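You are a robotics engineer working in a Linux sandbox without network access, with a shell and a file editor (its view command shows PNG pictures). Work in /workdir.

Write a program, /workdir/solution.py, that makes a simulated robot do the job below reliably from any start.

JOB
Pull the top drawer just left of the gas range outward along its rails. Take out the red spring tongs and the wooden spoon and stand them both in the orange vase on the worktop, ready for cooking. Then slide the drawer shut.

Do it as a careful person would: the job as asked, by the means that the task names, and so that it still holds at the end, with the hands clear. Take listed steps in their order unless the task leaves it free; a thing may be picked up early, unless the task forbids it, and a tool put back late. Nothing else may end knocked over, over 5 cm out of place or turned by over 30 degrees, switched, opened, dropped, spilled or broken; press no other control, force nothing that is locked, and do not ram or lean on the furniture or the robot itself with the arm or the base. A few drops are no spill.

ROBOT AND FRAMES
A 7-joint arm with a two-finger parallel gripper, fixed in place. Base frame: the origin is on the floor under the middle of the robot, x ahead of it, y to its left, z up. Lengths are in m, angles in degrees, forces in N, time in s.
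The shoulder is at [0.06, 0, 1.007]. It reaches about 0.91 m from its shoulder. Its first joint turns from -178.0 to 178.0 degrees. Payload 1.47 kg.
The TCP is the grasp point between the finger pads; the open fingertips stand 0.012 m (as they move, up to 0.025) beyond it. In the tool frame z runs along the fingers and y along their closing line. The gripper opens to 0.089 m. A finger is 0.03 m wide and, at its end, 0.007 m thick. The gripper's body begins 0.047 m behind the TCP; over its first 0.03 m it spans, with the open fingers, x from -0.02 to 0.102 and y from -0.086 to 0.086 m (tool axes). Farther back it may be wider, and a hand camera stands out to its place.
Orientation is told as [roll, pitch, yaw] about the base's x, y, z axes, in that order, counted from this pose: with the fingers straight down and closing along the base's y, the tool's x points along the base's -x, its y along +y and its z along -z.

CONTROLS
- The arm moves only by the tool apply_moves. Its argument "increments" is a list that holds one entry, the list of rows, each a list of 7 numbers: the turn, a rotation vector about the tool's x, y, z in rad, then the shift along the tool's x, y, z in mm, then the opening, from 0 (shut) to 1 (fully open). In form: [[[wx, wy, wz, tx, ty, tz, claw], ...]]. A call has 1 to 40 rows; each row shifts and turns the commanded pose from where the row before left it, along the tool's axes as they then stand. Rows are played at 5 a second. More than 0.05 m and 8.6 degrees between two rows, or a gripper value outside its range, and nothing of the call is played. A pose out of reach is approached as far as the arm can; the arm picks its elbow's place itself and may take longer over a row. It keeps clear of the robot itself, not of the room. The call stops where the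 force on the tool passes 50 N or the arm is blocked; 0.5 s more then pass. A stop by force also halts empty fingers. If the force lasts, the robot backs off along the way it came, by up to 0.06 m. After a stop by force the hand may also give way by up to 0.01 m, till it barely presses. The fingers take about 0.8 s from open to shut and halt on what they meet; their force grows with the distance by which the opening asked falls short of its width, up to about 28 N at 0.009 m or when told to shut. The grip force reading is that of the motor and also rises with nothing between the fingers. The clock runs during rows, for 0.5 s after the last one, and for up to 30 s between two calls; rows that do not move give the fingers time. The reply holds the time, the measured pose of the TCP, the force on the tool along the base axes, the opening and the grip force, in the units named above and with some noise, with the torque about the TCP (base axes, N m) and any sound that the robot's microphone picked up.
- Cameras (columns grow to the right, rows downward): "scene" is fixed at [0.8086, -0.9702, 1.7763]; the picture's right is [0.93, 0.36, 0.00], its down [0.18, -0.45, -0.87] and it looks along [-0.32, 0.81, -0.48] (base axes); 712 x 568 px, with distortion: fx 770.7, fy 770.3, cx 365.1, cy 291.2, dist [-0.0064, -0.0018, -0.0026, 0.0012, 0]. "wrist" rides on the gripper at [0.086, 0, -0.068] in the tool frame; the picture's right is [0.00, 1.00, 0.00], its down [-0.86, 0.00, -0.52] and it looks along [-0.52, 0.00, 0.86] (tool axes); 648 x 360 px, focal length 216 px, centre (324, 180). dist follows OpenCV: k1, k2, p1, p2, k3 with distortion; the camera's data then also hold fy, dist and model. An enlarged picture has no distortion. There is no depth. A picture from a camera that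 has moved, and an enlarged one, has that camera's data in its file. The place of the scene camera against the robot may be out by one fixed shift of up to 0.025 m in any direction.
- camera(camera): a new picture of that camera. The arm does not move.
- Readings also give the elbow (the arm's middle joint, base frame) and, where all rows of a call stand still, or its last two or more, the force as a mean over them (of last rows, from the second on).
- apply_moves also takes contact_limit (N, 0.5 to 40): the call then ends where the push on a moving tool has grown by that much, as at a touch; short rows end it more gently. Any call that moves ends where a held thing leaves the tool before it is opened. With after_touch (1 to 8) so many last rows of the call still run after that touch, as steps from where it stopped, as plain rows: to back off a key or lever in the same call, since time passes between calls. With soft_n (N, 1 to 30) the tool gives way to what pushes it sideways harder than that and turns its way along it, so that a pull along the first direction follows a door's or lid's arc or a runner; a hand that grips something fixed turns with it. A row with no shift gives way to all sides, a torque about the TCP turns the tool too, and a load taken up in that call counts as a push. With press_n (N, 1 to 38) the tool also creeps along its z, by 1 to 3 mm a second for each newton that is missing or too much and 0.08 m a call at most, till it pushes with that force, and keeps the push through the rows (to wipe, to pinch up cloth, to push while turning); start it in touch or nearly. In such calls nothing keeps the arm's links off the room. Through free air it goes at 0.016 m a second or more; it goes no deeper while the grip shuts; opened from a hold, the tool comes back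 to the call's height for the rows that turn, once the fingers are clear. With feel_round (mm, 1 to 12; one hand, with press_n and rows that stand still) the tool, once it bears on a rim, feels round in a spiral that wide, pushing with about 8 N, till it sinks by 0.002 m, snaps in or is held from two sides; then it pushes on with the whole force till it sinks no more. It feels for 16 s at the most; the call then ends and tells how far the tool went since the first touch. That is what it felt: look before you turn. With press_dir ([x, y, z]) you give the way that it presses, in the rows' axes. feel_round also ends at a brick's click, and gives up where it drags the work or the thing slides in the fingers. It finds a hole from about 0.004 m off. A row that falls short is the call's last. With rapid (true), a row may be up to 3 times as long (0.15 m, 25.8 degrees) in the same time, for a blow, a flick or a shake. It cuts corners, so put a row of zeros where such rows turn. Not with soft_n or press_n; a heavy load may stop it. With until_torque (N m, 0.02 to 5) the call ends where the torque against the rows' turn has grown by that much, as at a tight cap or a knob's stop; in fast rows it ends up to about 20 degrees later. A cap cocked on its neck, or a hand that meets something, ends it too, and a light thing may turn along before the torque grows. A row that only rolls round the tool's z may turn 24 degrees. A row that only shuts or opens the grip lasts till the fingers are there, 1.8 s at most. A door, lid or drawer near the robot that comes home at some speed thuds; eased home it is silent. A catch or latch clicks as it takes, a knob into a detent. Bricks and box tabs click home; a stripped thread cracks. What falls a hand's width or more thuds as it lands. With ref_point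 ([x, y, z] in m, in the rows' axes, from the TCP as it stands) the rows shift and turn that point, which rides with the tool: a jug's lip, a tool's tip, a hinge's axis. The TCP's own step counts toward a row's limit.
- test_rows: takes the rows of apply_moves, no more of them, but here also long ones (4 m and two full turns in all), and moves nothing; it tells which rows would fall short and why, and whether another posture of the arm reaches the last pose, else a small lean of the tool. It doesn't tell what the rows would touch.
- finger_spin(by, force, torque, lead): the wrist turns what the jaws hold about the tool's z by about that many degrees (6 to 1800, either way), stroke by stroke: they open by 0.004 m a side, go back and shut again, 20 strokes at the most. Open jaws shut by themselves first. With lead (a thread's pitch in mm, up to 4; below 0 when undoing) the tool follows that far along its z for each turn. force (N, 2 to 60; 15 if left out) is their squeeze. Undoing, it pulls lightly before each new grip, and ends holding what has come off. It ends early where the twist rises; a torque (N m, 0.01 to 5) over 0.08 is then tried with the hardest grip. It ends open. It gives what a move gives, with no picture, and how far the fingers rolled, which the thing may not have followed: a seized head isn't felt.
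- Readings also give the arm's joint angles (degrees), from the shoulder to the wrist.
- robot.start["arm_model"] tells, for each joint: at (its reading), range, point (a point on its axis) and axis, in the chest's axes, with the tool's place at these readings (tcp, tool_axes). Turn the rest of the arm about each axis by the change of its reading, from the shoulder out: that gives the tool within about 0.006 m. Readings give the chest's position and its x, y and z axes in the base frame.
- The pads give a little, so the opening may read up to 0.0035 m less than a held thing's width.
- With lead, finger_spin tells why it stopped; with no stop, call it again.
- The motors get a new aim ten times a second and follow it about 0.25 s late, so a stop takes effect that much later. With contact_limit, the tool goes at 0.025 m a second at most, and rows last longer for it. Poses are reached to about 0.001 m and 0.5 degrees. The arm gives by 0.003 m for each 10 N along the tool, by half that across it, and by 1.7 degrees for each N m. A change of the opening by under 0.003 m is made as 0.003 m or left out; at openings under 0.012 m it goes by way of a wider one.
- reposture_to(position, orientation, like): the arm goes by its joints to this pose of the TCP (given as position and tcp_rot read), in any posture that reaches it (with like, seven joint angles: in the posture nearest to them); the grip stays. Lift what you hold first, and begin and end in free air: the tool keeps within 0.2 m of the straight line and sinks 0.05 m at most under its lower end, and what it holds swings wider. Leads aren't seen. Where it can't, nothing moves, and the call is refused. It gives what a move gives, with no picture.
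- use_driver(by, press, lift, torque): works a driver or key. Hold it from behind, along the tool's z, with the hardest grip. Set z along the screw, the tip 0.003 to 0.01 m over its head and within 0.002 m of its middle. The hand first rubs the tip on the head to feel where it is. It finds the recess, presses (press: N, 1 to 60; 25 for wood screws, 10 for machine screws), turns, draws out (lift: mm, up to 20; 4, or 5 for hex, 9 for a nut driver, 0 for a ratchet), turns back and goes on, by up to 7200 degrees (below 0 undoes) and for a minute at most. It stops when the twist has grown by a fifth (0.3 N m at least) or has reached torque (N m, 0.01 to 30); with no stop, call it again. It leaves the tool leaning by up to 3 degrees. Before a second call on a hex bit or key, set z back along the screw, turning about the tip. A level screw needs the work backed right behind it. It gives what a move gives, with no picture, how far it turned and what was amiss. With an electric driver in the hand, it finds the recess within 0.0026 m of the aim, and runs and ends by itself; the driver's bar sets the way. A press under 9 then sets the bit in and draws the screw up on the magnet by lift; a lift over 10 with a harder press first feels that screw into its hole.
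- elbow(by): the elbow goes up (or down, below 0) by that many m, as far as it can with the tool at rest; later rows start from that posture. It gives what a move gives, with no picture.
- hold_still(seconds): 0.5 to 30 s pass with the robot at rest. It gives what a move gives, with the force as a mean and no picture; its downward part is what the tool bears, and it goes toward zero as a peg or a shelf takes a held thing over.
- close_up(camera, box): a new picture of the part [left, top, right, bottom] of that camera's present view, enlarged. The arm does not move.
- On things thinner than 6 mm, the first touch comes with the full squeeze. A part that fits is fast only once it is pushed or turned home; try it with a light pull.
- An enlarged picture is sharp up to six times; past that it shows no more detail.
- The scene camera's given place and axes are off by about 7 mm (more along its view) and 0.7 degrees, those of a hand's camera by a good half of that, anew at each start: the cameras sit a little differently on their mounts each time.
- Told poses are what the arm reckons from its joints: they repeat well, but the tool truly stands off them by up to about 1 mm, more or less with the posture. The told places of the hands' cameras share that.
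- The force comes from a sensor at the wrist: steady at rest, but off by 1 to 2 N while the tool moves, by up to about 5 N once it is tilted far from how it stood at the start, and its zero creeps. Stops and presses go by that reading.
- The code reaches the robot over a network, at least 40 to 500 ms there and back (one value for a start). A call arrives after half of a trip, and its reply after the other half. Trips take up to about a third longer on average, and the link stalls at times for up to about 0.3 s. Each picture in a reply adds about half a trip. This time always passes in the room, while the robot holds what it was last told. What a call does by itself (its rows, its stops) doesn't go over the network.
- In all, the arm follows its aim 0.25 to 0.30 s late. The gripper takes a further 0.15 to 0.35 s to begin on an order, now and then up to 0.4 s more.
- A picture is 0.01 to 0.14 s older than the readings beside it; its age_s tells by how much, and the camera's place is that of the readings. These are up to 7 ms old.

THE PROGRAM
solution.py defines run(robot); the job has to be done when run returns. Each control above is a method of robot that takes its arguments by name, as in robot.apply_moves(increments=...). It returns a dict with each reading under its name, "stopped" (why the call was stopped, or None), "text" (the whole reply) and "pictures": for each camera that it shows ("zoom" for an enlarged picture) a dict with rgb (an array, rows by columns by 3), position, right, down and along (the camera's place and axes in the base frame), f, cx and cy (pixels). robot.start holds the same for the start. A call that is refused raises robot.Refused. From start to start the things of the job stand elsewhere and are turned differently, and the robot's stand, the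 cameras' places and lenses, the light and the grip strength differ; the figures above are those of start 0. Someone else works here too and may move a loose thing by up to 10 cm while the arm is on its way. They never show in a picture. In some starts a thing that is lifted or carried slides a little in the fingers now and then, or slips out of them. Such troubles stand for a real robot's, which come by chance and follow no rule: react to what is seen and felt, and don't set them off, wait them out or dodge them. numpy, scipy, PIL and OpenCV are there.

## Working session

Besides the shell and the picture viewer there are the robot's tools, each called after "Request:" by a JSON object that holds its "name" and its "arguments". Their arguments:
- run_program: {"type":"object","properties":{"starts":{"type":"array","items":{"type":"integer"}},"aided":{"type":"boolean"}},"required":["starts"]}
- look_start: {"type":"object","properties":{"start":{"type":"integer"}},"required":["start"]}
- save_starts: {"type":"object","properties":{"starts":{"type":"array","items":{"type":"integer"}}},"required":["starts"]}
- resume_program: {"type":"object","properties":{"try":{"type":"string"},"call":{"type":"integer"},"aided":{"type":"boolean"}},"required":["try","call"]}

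Start 0 reads:
t: 0.0
position: [0.2706, 0.1714, 1.3093]
tcp_rot: [-0.1, 0.0, 0.0]
force: [0.0, 0.0, 0.0]
torque: [0.0, 0.0, 0.0]
grip_width: 0.0888
grasp_force: 0.0
joint angles: [50.3, -19.1, -6.7, 75.1, -2.7, 124.0, -137.5]
elbow: [0.0349, -0.0399, 1.3008]
chest position: [0.0, 0.0001, 1.007]
chest axes: [[1.0, 0.0004, 0.0], [-0.0004, 1.0, 0.0], [0.0, 0.0, 1.0]]
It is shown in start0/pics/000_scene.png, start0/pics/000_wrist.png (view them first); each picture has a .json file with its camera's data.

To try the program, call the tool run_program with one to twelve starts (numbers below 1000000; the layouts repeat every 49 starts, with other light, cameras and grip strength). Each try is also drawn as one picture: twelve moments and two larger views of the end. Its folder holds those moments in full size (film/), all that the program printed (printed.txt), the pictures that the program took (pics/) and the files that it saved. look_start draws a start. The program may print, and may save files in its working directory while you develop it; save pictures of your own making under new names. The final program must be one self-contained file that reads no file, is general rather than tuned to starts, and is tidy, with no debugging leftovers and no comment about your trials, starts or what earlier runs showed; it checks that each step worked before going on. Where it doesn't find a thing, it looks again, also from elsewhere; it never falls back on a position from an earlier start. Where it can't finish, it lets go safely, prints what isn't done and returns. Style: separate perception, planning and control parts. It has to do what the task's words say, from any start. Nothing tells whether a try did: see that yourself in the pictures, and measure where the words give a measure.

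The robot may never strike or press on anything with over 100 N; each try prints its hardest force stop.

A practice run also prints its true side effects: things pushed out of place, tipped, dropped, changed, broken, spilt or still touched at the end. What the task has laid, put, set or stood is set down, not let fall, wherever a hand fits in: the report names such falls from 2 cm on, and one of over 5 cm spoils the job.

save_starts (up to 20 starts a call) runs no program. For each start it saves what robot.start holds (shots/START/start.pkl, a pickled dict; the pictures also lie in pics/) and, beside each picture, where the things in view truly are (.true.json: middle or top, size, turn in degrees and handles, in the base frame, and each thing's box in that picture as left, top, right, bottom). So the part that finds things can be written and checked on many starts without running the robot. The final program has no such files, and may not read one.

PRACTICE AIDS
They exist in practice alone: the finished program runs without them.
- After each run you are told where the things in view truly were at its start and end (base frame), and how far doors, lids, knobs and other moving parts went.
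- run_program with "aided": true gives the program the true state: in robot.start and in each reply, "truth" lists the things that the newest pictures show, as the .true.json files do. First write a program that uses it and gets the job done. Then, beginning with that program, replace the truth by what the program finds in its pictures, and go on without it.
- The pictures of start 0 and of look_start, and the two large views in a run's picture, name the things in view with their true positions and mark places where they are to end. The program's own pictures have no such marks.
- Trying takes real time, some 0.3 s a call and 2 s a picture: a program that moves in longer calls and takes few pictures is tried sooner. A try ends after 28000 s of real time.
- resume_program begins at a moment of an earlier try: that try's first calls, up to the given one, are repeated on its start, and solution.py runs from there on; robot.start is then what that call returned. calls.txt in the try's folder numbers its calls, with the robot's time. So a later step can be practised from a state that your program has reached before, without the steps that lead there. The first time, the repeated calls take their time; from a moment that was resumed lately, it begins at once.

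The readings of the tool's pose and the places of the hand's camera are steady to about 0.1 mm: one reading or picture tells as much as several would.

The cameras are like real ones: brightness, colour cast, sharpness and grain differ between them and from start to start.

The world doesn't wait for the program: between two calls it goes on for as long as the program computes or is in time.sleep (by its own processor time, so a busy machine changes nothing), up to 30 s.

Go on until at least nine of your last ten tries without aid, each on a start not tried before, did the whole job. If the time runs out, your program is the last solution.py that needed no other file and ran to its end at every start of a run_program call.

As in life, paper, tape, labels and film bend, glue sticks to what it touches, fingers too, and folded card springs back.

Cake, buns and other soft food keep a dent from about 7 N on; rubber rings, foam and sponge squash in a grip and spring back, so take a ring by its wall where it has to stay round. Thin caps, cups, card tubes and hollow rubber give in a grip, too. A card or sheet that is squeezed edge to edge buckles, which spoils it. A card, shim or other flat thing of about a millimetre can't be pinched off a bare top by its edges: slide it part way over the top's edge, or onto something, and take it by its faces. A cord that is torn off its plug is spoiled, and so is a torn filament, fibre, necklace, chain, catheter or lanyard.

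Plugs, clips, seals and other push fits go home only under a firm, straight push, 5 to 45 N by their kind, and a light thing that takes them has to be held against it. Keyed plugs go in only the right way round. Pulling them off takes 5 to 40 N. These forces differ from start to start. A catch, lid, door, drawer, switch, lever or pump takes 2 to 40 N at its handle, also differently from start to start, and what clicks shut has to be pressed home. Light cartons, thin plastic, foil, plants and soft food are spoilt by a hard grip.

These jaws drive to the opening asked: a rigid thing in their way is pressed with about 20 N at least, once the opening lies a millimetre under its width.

```bash
cd /workdir; ls -laR . | head -50; cat start0/pics/*.json; nproc; python3 -c "import cv2, scipy, numpy; print(cv2.__version__, scipy.__version__, numpy.__version__)"; pip list 2>/dev/null
```

```text
.:
total 16
drwxr-xr-x  4 agent agent 4096 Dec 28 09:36 .
drwxr-xr-x 22 root  root  4096 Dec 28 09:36 ..
drwxr-xr-x  2 agent agent 4096 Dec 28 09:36 pics
drwxr-xr-x  3 agent agent 4096 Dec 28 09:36 start0

./pics:
total 8
drwxr-xr-x 2 agent agent 4096 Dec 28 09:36 .
drwxr-xr-x 4 agent agent 4096 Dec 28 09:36 ..

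./start0:
total 12
drwxr-xr-x 3 agent agent 4096 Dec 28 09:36 .
drwxr-xr-x 4 agent agent 4096 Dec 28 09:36 ..
drwxr-xr-x 2 agent agent 4096 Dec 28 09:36 pics

./start0/pics:
total 844
drwxr-xr-x 2 agent agent   4096 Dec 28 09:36 .
drwxr-xr-x 3 agent agent   4096 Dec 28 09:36 ..
-rw-r--r-- 1 agent agent    278 Jan  1  1970 000_scene.json
-rw-r--r-- 1 agent agent 536229 Jan  1  1970 000_scene.png
-rw-r--r-- 1 agent agent    197 Jan  1  1970 000_wrist.json
-rw-r--r-- 1 agent agent 310528 Jan  1  1970 000_wrist.png
{"position": [0.8086, -0.9702, 1.7763], "right": [0.9317, 0.3632, 0.0], "down": [0.1761, -0.4518, -0.8745], "along": [-0.3177, 0.8148, -0.4849], "f": 770.7, "cx": 365.1, "cy": 291.2, "fy": 770.3, "dist": [-0.0064, -0.0018, -0.0026, 0.0012, 0], "model": "radial", "age_s": 0.079}{"position": [0.1841, 0.1716, 1.3772], "right": [-0.0004, 1.0, -0.0009], "down": [0.8558, 0.0008, 0.5173], "along": [0.5173, -0.0005, -0.8558], "f": 216.0, "cx": 324.0, "cy": 180.0, "age_s": 0.072}2
4.12.0 1.16.1 2.3.5
```

View /workdir/start0/pics/000_scene.png

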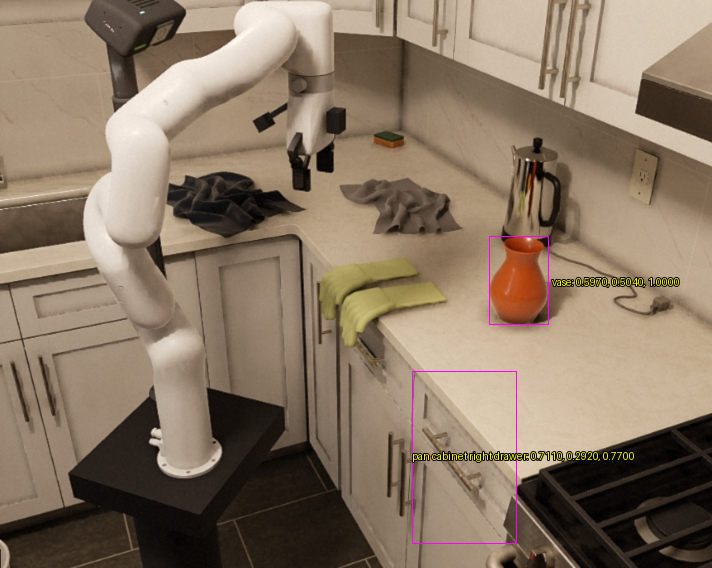

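View /workdir/start0/pics/000_wrist.png

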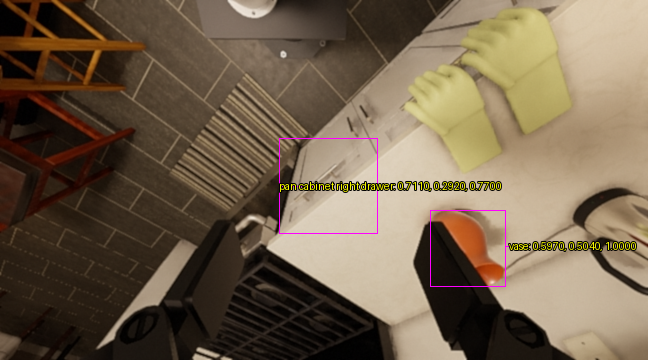

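Request:
{"name": "save_starts", "arguments": {"starts": [0,1,2,3,4,5,6,7,8,9,10,11,12,13,14,15,16,17,18,19]}}

```text
shots/0: start.pkl, pics/000_scene.true.json, pics/000_wrist.true.json
shots/1: start.pkl, pics/000_scene.true.json, pics/000_wrist.true.json
shots/2: start.pkl, pics/000_scene.true.json, pics/000_wrist.true.json
shots/3: start.pkl, pics/000_scene.true.json, pics/000_wrist.true.json
shots/4: start.pkl, pics/000_scene.true.json, pics/000_wrist.true.json
shots/5: start.pkl, pics/000_scene.true.json, pics/000_wrist.true.json
shots/6: start.pkl, pics/000_scene.true.json, pics/000_wrist.true.json
shots/7: start.pkl, pics/000_scene.true.json, pics/000_wrist.true.json
shots/8: start.pkl, pics/000_scene.true.json, pics/000_wrist.true.json
shots/9: start.pkl, pics/000_scene.true.json, pics/000_wrist.true.json
shots/10: start.pkl, pics/000_scene.true.json, pics/000_wrist.true.json
shots/11: start.pkl, pics/000_scene.true.json, pics/000_wrist.true.json
shots/12: start.pkl, pics/000_scene.true.json, pics/000_wrist.true.json
shots/13: start.pkl, pics/000_scene.true.json, pics/000_wrist.true.json
shots/14: start.pkl, pics/000_scene.true.json, pics/000_wrist.true.json
shots/15: start.pkl, pics/000_scene.true.json, pics/000_wrist.true.json
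shots/16: start.pkl, pics/000_scene.true.json, pics/000_wrist.true.json
shots/17: start.pkl, pics/000_scene.true.json, pics/000_wrist.true.json
shots/18: start.pkl, pics/000_scene.true.json, pics/000_wrist.true.json
shots/19: start.pkl, pics/000_scene.true.json, pics/000_wrist.true.json
```

```bash
cd /workdir; ls -R shots/0; cat shots/0/pics/*.true.json; python3 -c "
import pickle,pprint
d=pickle.load(open('shots/0/start.pkl','rb'))
for k,v in d.items():
    if k=='pictures':
        for c,p in v.items():
            print(c,{a:(b.shape if a=='rgb' else b) for a,b in p.items()})
    else: print(k,':',v)
"
```

```text
shots/0:
pics
start.pkl

shots/0/pics:
000_scene.json
000_scene.png
000_scene.true.json
000_wrist.json
000_wrist.png
000_wrist.true.json
{"time_s": 0.0, "things": [{"name": "pan cabinet right drawer", "centre": [0.711, 0.292, 0.77], "handles": [[0.554, 0.135, 0.788]], "moves": "slides", "axis": [-0.71, -0.71, 0.0], "now": 0.0, "shut_open": [0.0, 0.4], "box": [412, 371, 516, 543]}, {"name": "vase", "centre": [0.597, 0.504, 1.0], "size": [0.125, 0.125, 0.171], "yaw": -133.0, "tilt": 0, "foot_top_z": [0.914, 1.085], "box": [489, 236, 548, 324]}]}{"time_s": 0.0, "things": [{"name": "pan cabinet right drawer", "centre": [0.711, 0.292, 0.77], "handles": [[0.554, 0.135, 0.788]], "moves": "slides", "axis": [-0.71, -0.71, 0.0], "now": 0.0, "shut_open": [0.0, 0.4], "box": [279, 138, 377, 233]}, {"name": "vase", "centre": [0.597, 0.504, 1.0], "size": [0.125, 0.125, 0.171], "yaw": -133.0, "tilt": 0, "foot_top_z": [0.914, 1.085], "box": [430, 210, 505, 286]}]}stopped : None
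text : t: 0.0
position: [0.2706, 0.1714, 1.3093]
tcp_rot: [-0.1, 0.0, 0.0]
force: [0.0, 0.0, 0.0]
torque: [0.0, 0.0, 0.0]
grip_width: 0.0888
grasp_force: 0.0
joint angles: [50.3, -19.1, -6.7, 75.1, -2.7, 124.0, -137.5]
elbow: [0.0349, -0.0399, 1.3008]
chest position: [0.0, 0.0001, 1.007]
chest axes: [[1.0, 0.0004, 0.0], [-0.0004, 1.0, 0.0], [0.0, 0.0, 1.0]]
t : 0.0
position : [0.2706, 0.1714, 1.3093]
tcp_rot : [-0.1, 0.0, 0.0]
force : [0.0, 0.0, 0.0]
torque : [0.0, 0.0, 0.0]
grip_width : 0.0888
grasp_force : 0.0
joint angles : [50.3, -19.1, -6.7, 75.1, -2.7, 124.0, -137.5]
elbow : [0.0349, -0.0399, 1.3008]
chest position : [0.0, 0.0001, 1.007]
chest axes : [[1.0, 0.0004, 0.0], [-0.0004, 1.0, 0.0], [0.0, 0.0, 1.0]]
scene {'position': array([ 0.8086, -0.9702,  1.7763]), 'right': array([0.9317, 0.3632, 0.    ]), 'down': array([ 0.1761, -0.4518, -0.8745]), 'along': array([-0.3177,  0.8148, -0.4849]), 'f': 770.7, 'cx': 365.1, 'cy': 291.2, 'fy': 770.3, 'dist': array([-0.0064, -0.0018, -0.0026,  0.0012,  0.    ]), 'model': 'radial', 'age_s': 0.079, 'rgb': (568, 712, 3)}
wrist {'position': array([0.1841, 0.1716, 1.3772]), 'right': array([-4.e-04,  1.e+00, -9.e-04]), 'down': array([8.558e-01, 8.000e-04, 5.173e-01]), 'along': array([ 5.173e-01, -5.000e-04, -8.558e-01]), 'f': 216.0, 'cx': 324.0, 'cy': 180.0, 'age_s': 0.072, 'rgb': (360, 648, 3)}
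arm_model : {'at': [50.32, -19.13, -6.71, 75.05, -2.69, 124.01, -137.5], 'range': [[-175.0, 175.0], [-116.0, 118.0], [-175.0, 175.0], [-3.0, 181.0], [-175.0, 175.0], [-95.0, 178.0], [-175.0, 175.0]], 'point': [[0.06, 0.0, 0.0], [0.06, 0.0, 0.0], [-0.0013, -0.0739, 0.2768], [0.0349, -0.0399, 0.2939], [0.2149, 0.1203, 0.5493], [0.2149, 0.1203, 0.5493], [0.2709, 0.1714, 0.4522]], 'axis': [[0.0, 0.0, 1.0], [-0.7696, 0.6385, 0.0], [-0.2093, -0.2522, 0.9448], [-0.6938, 0.7191, 0.0383], [0.6118, 0.5605, 0.5582], [-0.6752, 0.7376, -0.0007], [-0.0006, -0.0015, -1.0]], 'slides': [False, False, False, False, False, False, False], 'tcp': [0.2709, 0.1712, 0.3024], 'tool_axes': [[-1.0, 0.0005, 0.0006], [0.0005, 1.0, -0.0015], [-0.0006, -0.0015, -1.0]]}
```

Request:
{"name": "save_starts", "arguments": {"starts": [20,21,22,23,24,25,26,27,28,29,30,31,32,33,34,35,36,37,38,39]}}

```text
shots/20: start.pkl, pics/000_scene.true.json, pics/000_wrist.true.json
shots/21: start.pkl, pics/000_scene.true.json, pics/000_wrist.true.json
shots/22: start.pkl, pics/000_scene.true.json, pics/000_wrist.true.json
shots/23: start.pkl, pics/000_scene.true.json, pics/000_wrist.true.json
shots/24: start.pkl, pics/000_scene.true.json, pics/000_wrist.true.json
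shots/25: start.pkl, pics/000_scene.true.json, pics/000_wrist.true.json
shots/26: start.pkl, pics/000_scene.true.json, pics/000_wrist.true.json
shots/27: start.pkl, pics/000_scene.true.json, pics/000_wrist.true.json
shots/28: start.pkl, pics/000_scene.true.json, pics/000_wrist.true.json
shots/29: start.pkl, pics/000_scene.true.json, pics/000_wrist.true.json
shots/30: start.pkl, pics/000_scene.true.json, pics/000_wrist.true.json
shots/31: start.pkl, pics/000_scene.true.json, pics/000_wrist.true.json
shots/32: start.pkl, pics/000_scene.true.json, pics/000_wrist.true.json
shots/33: start.pkl, pics/000_scene.true.json, pics/000_wrist.true.json
shots/34: start.pkl, pics/000_scene.true.json, pics/000_wrist.true.json
shots/35: start.pkl, pics/000_scene.true.json, pics/000_wrist.true.json
shots/36: start.pkl, pics/000_scene.true.json, pics/000_wrist.true.json
shots/37: start.pkl, pics/000_scene.true.json, pics/000_wrist.true.json
shots/38: start.pkl, pics/000_scene.true.json, pics/000_wrist.true.json
shots/39: start.pkl, pics/000_scene.true.json, pics/000_wrist.true.json
```

Request:
{"name": "save_starts", "arguments": {"starts": [40,41,42,43,44,45,46,47,48]}}

```text
shots/40: start.pkl, pics/000_scene.true.json, pics/000_wrist.true.json
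shots/41: start.pkl, pics/000_scene.true.json, pics/000_wrist.true.json
shots/42: start.pkl, pics/000_scene.true.json, pics/000_wrist.true.json
shots/43: start.pkl, pics/000_scene.true.json, pics/000_wrist.true.json
shots/44: start.pkl, pics/000_scene.true.json, pics/000_wrist.true.json
shots/45: start.pkl, pics/000_scene.true.json, pics/000_wrist.true.json
shots/46: start.pkl, pics/000_scene.true.json, pics/000_wrist.true.json
shots/47: start.pkl, pics/000_scene.true.json, pics/000_wrist.true.json
shots/48: start.pkl, pics/000_scene.true.json, pics/000_wrist.true.json
```

```bash
cd /workdir; cat > tab.py <<'E'
import pickle,json,numpy as np
from PIL import Image
for s in range(49):
    d=pickle.load(open(f'shots/{s}/start.pkl','rb'))
    th={}
    for c in ('scene','wrist'):
        for t in json.load(open(f'shots/{s}/pics/000_{c}.true.json'))['things']: th[t['name']]=t
    dr=[t for n,t in th.items() if 'drawer' in n]
    v=th.get('vase')
    p=d['pictures']['scene']
    print(s,d['position'],d['tcp_rot'],d['chest position'][2],'H',dr[0]['handles'],dr[0]['axis'],dr[0]['now'],dr[0]['shut_open'],'V',v['centre'],v['size'],'C',p['position'],p['rgb'].shape,round(p['f']),[n for n in th if n not in('vase','pan cabinet right drawer')])
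for k in range(4):
    W=Image.new('RGB',(4*500,3*400))
    for i in range(12):
        s=k*12+i
        W.paste(Image.open(f'shots/{s}/pics/000_scene.png').resize((500,400)),((i%4)*500,(i//4)*400))
    W.save(f'pics/m{k}.png')
E
python3 tab.py
```

```text
0 [0.2706, 0.1714, 1.3093] [-0.1, 0.0, 0.0] 1.007 H [[0.554, 0.135, 0.788]] [-0.71, -0.71, 0.0] 0.0 [0.0, 0.4] V [0.597, 0.504, 1.0] [0.125, 0.125, 0.171] C [ 0.8086 -0.9702  1.7763] (568, 712, 3) 771 []
1 [0.2932, 0.1287, 1.2762] [0.0, 0.0, 0.1] 1.0069 H [[0.589, 0.312, 0.788]] [-0.71, -0.71, 0.0] 0.0 [0.0, 0.4] V [0.665, 0.354, 1.0] [0.125, 0.125, 0.171] C [ 0.8174 -0.3334  1.8641] (568, 712, 3) 771 []
2 [0.1291, 0.2933, 1.2762] [0.0, 0.0, 0.0] 1.007 H [[0.447, 0.437, 0.788]] [0.0, -1.0, 0.0] 0.0 [0.0, 0.4] V [0.274, 0.735, 1.0] [0.125, 0.125, 0.171] C [1.4085 0.0506 1.8231] (568, 712, 3) 771 ['rubber glove']
3 [0.3197, -0.0238, 1.2759] [0.0, 0.0, 0.1] 1.007 H [[0.587, 0.103, 0.788]] [-1.0, 0.0, 0.0] 0.0 [0.0, 0.4] V [0.719, 0.305, 1.0] [0.125, 0.125, 0.171] C [0.4977 0.9856 1.752 ] (568, 712, 3) 771 []
4 [0.035, 0.3189, 1.2761] [0.0, 0.1, 0.0] 1.0069 H [[0.247, 0.537, 0.788]] [0.0, -1.0, 0.0] 0.0 [0.0, 0.4] V [0.083, 0.775, 1.0] [0.125, 0.125, 0.171] C [-0.6294  0.4833  1.6537] (568, 712, 3) 771 []
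5 [0.0866, 0.3082, 1.2763] [0.0, 0.0, 0.0] 1.007 H [[0.197, 0.587, 0.788]] [0.0, -1.0, 0.0] 0.0 [0.0, 0.4] V [0.103, 0.828, 1.0] [0.125, 0.125, 0.171] C [0.8372 0.2968 1.7829] (568, 712, 3) 723 []
6 [0.3198, -0.0161, 1.3122] [0.1, 0.0, 0.1] 1.0069 H [[0.488, -0.342, 0.788]] [-0.71, 0.71, 0.0] 0.0 [0.0, 0.4] V [0.528, -0.445, 1.0] [0.125, 0.125, 0.171] C [1.0099 0.2007 1.7547] (568, 712, 3) 771 []
7 [0.3646, 0.1022, 1.2758] [0.0, 0.0, 0.1] 1.0071 H [[0.537, 0.153, 0.788]] [-1.0, 0.0, 0.0] 0.0 [0.0, 0.4] V [0.819, 0.009, 1.0] [0.125, 0.125, 0.171] C [-0.2617  0.8932  1.8074] (568, 712, 3) 771 []
8 [0.2514, -0.2564, 1.2767] [-0.1, -0.1, 0.0] 1.007 H [[0.537, -0.197, 0.788]] [-1.0, 0.0, 0.0] 0.0 [0.0, 0.4] V [0.656, 0.034, 1.0] [0.125, 0.125, 0.171] C [ 0.5458 -0.8692  1.8073] (568, 712, 3) 771 []
9 [0.2966, -0.1211, 1.3323] [0.0, 0.0, 0.0] 1.0071 H [[0.637, -0.147, 0.788]] [-1.0, 0.0, 0.0] 0.0 [0.0, 0.4] V [0.848, -0.174, 1.0] [0.125, 0.125, 0.171] C [ 0.1794 -1.0584  2.0188] (568, 712, 3) 771 []
10 [0.217, 0.2359, 1.3236] [0.1, -0.1, -0.1] 1.0067 H [[0.587, 0.103, 0.788]] [-1.0, 0.0, 0.0] 0.0 [0.0, 0.4] V [0.736, 0.214, 1.0] [0.125, 0.125, 0.171] C [-0.0247  0.7935  1.6204] (568, 712, 3) 748 []
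11 [0.1727, -0.2698, 1.3206] [0.0, 0.0, 0.0] 1.007 H [[0.276, -0.554, 0.788]] [-0.71, 0.71, 0.0] 0.0 [0.0, 0.4] V [0.354, -0.737, 1.0] [0.125, 0.125, 0.171] C [-0.8178 -0.8262  1.8856] (568, 712, 3) 771 []
12 [0.0891, -0.3075, 1.318] [0.0, 0.0, 0.0] 1.0069 H [[0.487, -0.397, 0.788]] [-1.0, 0.0, 0.0] 0.0 [0.0, 0.4] V [0.767, -0.261, 1.0] [0.125, 0.125, 0.171] C [-0.3799 -0.6541  2.0867] (568, 712, 3) 711 []
13 [0.1423, 0.3323, 1.2766] [0.0, -0.1, 0.0] 1.007 H [[0.346, 0.337, 0.788]] [0.0, -1.0, 0.0] 0.0 [0.0, 0.4] V [0.251, 0.73, 1.0] [0.125, 0.125, 0.171] C [ 0.8598 -0.3903  1.6112] (568, 712, 3) 631 ['rubber glove']
14 [0.0823, 0.3095, 1.3118] [0.0, -0.1, 0.0] 1.007 H [[0.246, 0.437, 0.788]] [0.0, -1.0, 0.0] 0.0 [0.0, 0.4] V [0.118, 0.776, 1.0] [0.125, 0.125, 0.171] C [0.9545 0.1496 1.7032] (568, 712, 3) 666 []
15 [0.2984, -0.1166, 1.2761] [0.0, 0.0, 0.0] 1.007 H [[0.487, -0.397, 0.788]] [-1.0, 0.0, 0.0] 0.0 [0.0, 0.4] V [0.791, -0.237, 1.0] [0.125, 0.125, 0.171] C [-0.4755 -0.7847  1.9368] (568, 712, 3) 738 ['rubber glove']
16 [0.1724, -0.2699, 1.3054] [0.0, 0.0, 0.0] 1.0071 H [[0.418, -0.413, 0.788]] [-0.71, 0.71, 0.0] 0.0 [0.0, 0.4] V [0.632, -0.527, 1.0] [0.125, 0.125, 0.171] C [-0.1928 -0.6008  1.8692] (568, 712, 3) 732 []
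17 [0.3095, 0.0837, 1.3299] [0.0, 0.0, 0.1] 1.007 H [[0.488, -0.13, 0.788]] [-0.71, 0.71, 0.0] 0.0 [0.0, 0.4] V [0.661, -0.443, 1.0] [0.125, 0.125, 0.171] C [0.6294 0.6408 1.5816] (568, 712, 3) 632 []
18 [0.3201, -0.0037, 1.3035] [0.0, 0.0, 0.0] 1.0069 H [[0.387, 0.403, 0.788]] [-1.0, 0.0, 0.0] 0.0 [0.0, 0.4] V [0.658, 0.324, 1.0] [0.125, 0.125, 0.171] C [-0.3718  0.4684  1.7045] (568, 712, 3) 504 ['extra large burner cap', 'left rear burner knob', 'left front burner knob']
19 [0.3012, -0.1096, 1.276] [0.0, -0.1, 0.1] 1.0071 H [[0.587, -0.247, 0.788]] [-1.0, 0.0, 0.0] 0.0 [0.0, 0.4] V [0.805, -0.133, 1.0] [0.125, 0.125, 0.171] C [0.6567 0.4797 1.8054] (568, 712, 3) 729 []
20 [0.2901, 0.1372, 1.2763] [0.1, -0.1, 0.0] 1.0068 H [[0.483, 0.205, 0.788]] [-0.71, -0.71, 0.0] 0.0 [0.0, 0.4] V [0.573, 0.586, 1.0] [0.125, 0.125, 0.171] C [ 0.8209 -0.5214  1.6426] (568, 712, 3) 636 []
21 [0.2131, 0.239, 1.319] [0.1, -0.1, 0.3] 1.007 H [[0.554, 0.276, 0.788]] [-0.71, -0.71, 0.0] 0.0 [0.0, 0.4] V [0.577, 0.434, 1.0] [0.125, 0.125, 0.171] C [ 0.4558 -0.3836  1.8447] (568, 712, 3) 685 []
22 [0.2885, -0.2203, 1.2757] [0.0, 0.1, 0.0] 1.0071 H [[0.437, -0.447, 0.788]] [-1.0, 0.0, 0.0] 0.0 [0.0, 0.4] V [0.786, -0.419, 1.0] [0.125, 0.125, 0.171] C [-0.1739 -0.5798  1.8511] (568, 712, 3) 500 ['rubber glove']
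23 [0.3194, 0.0268, 1.2764] [0.0, 0.0, 0.0] 1.0071 H [[0.447, 0.437, 0.788]] [0.0, -1.0, 0.0] 0.0 [0.0, 0.4] V [0.291, 0.746, 1.0] [0.125, 0.125, 0.171] C [ 0.4525 -0.1572  1.8901] (568, 712, 3) 466 []
24 [0.3241, 0.2188, 1.3025] [-0.1, -0.1, -0.2] 1.007 H [[0.296, 0.487, 0.788]] [0.0, -1.0, 0.0] 0.0 [0.0, 0.4] V [0.195, 0.843, 1.0] [0.125, 0.125, 0.171] C [0.9743 0.3019 1.8152] (568, 712, 3) 662 []
25 [0.2931, 0.1291, 1.2761] [0.0, 0.1, 0.0] 1.007 H [[0.483, 0.276, 0.788]] [-0.71, -0.71, 0.0] 0.0 [0.0, 0.4] V [0.52, 0.391, 1.0] [0.125, 0.125, 0.171] C [ 0.734  -0.32    1.8465] (568, 712, 3) 771 []
26 [0.2729, 0.1679, 1.3175] [-0.1, 0.1, 0.5] 1.0069 H [[0.271, 0.418, 0.788]] [-0.71, -0.71, 0.0] 0.0 [0.0, 0.4] V [0.48, 0.685, 1.0] [0.125, 0.125, 0.171] C [-0.4656  0.3601  1.782 ] (568, 712, 3) 621 []
27 [0.2929, 0.13, 1.2758] [-0.1, 0.1, 0.0] 1.007 H [[0.447, 0.437, 0.788]] [0.0, -1.0, 0.0] 0.0 [0.0, 0.4] V [0.27, 0.727, 1.0] [0.125, 0.125, 0.171] C [1.2031 0.0164 2.0708] (568, 712, 3) 771 []
28 [0.32, 0.1726, 1.2764] [0.0, -0.1, 0.0] 1.0069 H [[0.589, 0.241, 0.788]] [-0.71, -0.71, 0.0] 0.0 [0.0, 0.4] V [0.774, 0.31, 1.0] [0.125, 0.125, 0.171] C [ 0.5158 -0.7967  1.9706] (568, 712, 3) 771 []
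29 [0.3056, 0.0954, 1.2761] [0.0, -0.1, 0.0] 1.0069 H [[0.347, 0.537, 0.788]] [0.0, -1.0, 0.0] 0.0 [0.0, 0.4] V [0.442, 0.634, 1.0] [0.125, 0.125, 0.171] C [ 0.8868 -0.2593  2.0514] (568, 712, 3) 771 []
30 [0.3191, -0.0291, 1.3034] [0.1, 0.0, 0.0] 1.0072 H [[0.587, -0.147, 0.788]] [-1.0, 0.0, 0.0] 0.0 [0.0, 0.4] V [0.841, 0.089, 1.0] [0.125, 0.125, 0.171] C [-0.1181 -1.0121  1.869 ] (568, 712, 3) 771 []
31 [0.3163, 0.0509, 1.2763] [0.0, 0.0, 0.0] 1.007 H [[0.437, -0.347, 0.788]] [-1.0, 0.0, 0.0] 0.0 [0.0, 0.4] V [0.819, -0.224, 1.0] [0.125, 0.125, 0.171] C [-0.6738 -0.5772  1.8525] (568, 712, 3) 771 ['rubber glove']
32 [0.2793, -0.1564, 1.2759] [0.0, 0.1, 0.0] 1.0071 H [[0.637, 0.053, 0.788]] [-1.0, 0.0, 0.0] 0.0 [0.0, 0.4] V [0.725, 0.236, 1.0] [0.125, 0.125, 0.171] C [0.6342 0.7057 1.8905] (568, 712, 3) 771 []
33 [0.3175, 0.0427, 1.2761] [0.1, 0.0, 0.1] 1.0072 H [[0.487, 0.303, 0.788]] [-1.0, 0.0, 0.0] 0.0 [0.0, 0.4] V [0.806, 0.192, 1.0] [0.125, 0.125, 0.171] C [-0.1117  0.816   1.6032] (568, 712, 3) 594 ['left front burner knob']
34 [0.3203, 0.1785, 1.2757] [-0.1, 0.0, 0.1] 1.0072 H [[0.271, 0.488, 0.788]] [-0.71, -0.71, 0.0] 0.0 [0.0, 0.4] V [0.556, 0.621, 1.0] [0.125, 0.125, 0.171] C [-0.4048  1.0079  2.0742] (568, 712, 3) 771 ['left front burner knob']
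35 [-0.1067, 0.3768, 1.2761] [0.0, 0.0, 0.0] 1.0071 H [[0.197, 0.587, 0.788]] [0.0, -1.0, 0.0] 0.0 [0.0, 0.4] V [0.082, 0.706, 1.0] [0.125, 0.125, 0.171] C [ 0.6635 -0.3336  1.9688] (568, 712, 3) 771 ['rubber glove']
36 [0.3204, 0.0092, 1.3019] [-0.1, 0.0, 0.1] 1.0071 H [[0.589, 0.241, 0.788]] [-0.71, -0.71, 0.0] 0.0 [0.0, 0.4] V [0.776, 0.328, 1.0] [0.125, 0.125, 0.171] C [0.0146 0.4611 1.8748] (568, 712, 3) 771 []
37 [0.0703, 0.3136, 1.2758] [0.0, 0.0, 0.0] 1.0069 H [[0.387, 0.403, 0.788]] [-1.0, 0.0, 0.0] 0.0 [0.0, 0.4] V [0.689, 0.316, 1.0] [0.125, 0.125, 0.171] C [-0.1651  0.8075  1.7631] (568, 712, 3) 596 []
38 [0.3161, 0.0517, 1.2762] [0.0, 0.0, 0.0] 1.0069 H [[0.537, 0.353, 0.788]] [-1.0, 0.0, 0.0] 0.0 [0.0, 0.4] V [0.868, 0.271, 1.0] [0.125, 0.125, 0.171] C [0.0177 0.6079 1.8785] (568, 712, 3) 542 []
39 [0.3223, 0.1834, 1.2759] [0.0, 0.0, 0.1] 1.0069 H [[0.483, 0.418, 0.788]] [-0.71, -0.71, 0.0] 0.0 [0.0, 0.4] V [0.459, 0.528, 1.0] [0.125, 0.125, 0.171] C [-0.0511  0.7293  1.8998] (568, 712, 3) 771 []
40 [0.1825, 0.2634, 1.3197] [0.0, 0.0, 0.0] 1.007 H [[0.589, 0.311, 0.788]] [-0.71, -0.71, 0.0] 0.0 [0.0, 0.4] V [0.506, 0.546, 1.0] [0.125, 0.125, 0.171] C [ 0.3959 -0.3988  1.7801] (568, 712, 3) 595 []
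41 [0.1548, 0.2807, 1.3125] [0.0, -0.1, 0.1] 1.0069 H [[0.271, 0.418, 0.788]] [-0.71, -0.71, 0.0] 0.0 [0.0, 0.4] V [0.515, 0.636, 1.0] [0.125, 0.125, 0.171] C [-0.4772  0.7101  1.6318] (568, 712, 3) 640 []
42 [0.3141, -0.0638, 1.276] [-0.1, 0.0, 0.1] 1.007 H [[0.559, -0.059, 0.788]] [-0.71, 0.71, 0.0] 0.0 [0.0, 0.4] V [0.775, -0.338, 1.0] [0.125, 0.125, 0.171] C [0.6868 0.9822 1.962 ] (568, 712, 3) 771 []
43 [-0.0421, 0.3892, 1.2766] [0.1, 0.0, 0.1] 1.0071 H [[0.2, 0.559, 0.788]] [-0.71, -0.71, 0.0] 0.0 [0.0, 0.4] V [0.447, 0.708, 1.0] [0.125, 0.125, 0.171] C [-0.2655  1.0342  1.8113] (568, 712, 3) 771 []
44 [0.2518, 0.3, 1.2764] [0.0, 0.0, 0.0] 1.007 H [[0.296, 0.387, 0.788]] [0.0, -1.0, 0.0] 0.0 [0.0, 0.4] V [0.185, 0.741, 1.0] [0.125, 0.125, 0.171] C [ 0.8622 -0.1181  1.7014] (568, 712, 3) 614 []
45 [0.2345, -0.2195, 1.2768] [-0.2, -0.2, 0.0] 1.0069 H [[0.537, -0.047, 0.788]] [-1.0, 0.0, 0.0] 0.0 [0.0, 0.4] V [0.908, -0.008, 1.0] [0.125, 0.125, 0.171] C [ 0.0814 -1.2021  1.7407] (568, 712, 3) 771 []
46 [0.1693, 0.2725, 1.2758] [0.0, 0.0, -0.1] 1.0069 H [[0.483, 0.276, 0.788]] [-0.71, -0.71, 0.0] 0.0 [0.0, 0.4] V [0.543, 0.348, 1.0] [0.125, 0.125, 0.171] C [-0.2684  0.7093  1.6614] (568, 712, 3) 771 []
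47 [0.3112, -0.0765, 1.3043] [0.0, 0.0, 0.0] 1.007 H [[0.587, -0.197, 0.788]] [-1.0, 0.0, 0.0] 0.0 [0.0, 0.4] V [0.655, -0.341, 1.0] [0.125, 0.125, 0.171] C [-0.1702 -0.5869  1.6783] (568, 712, 3) 674 []
48 [0.3066, 0.0922, 1.276] [-0.1, -0.1, -0.1] 1.0071 H [[0.587, -0.197, 0.788]] [-1.0, 0.0, 0.0] 0.0 [0.0, 0.4] V [0.682, -0.163, 1.0] [0.125, 0.125, 0.171] C [0.7117 0.5819 1.8444] (568, 712, 3) 771 []
```

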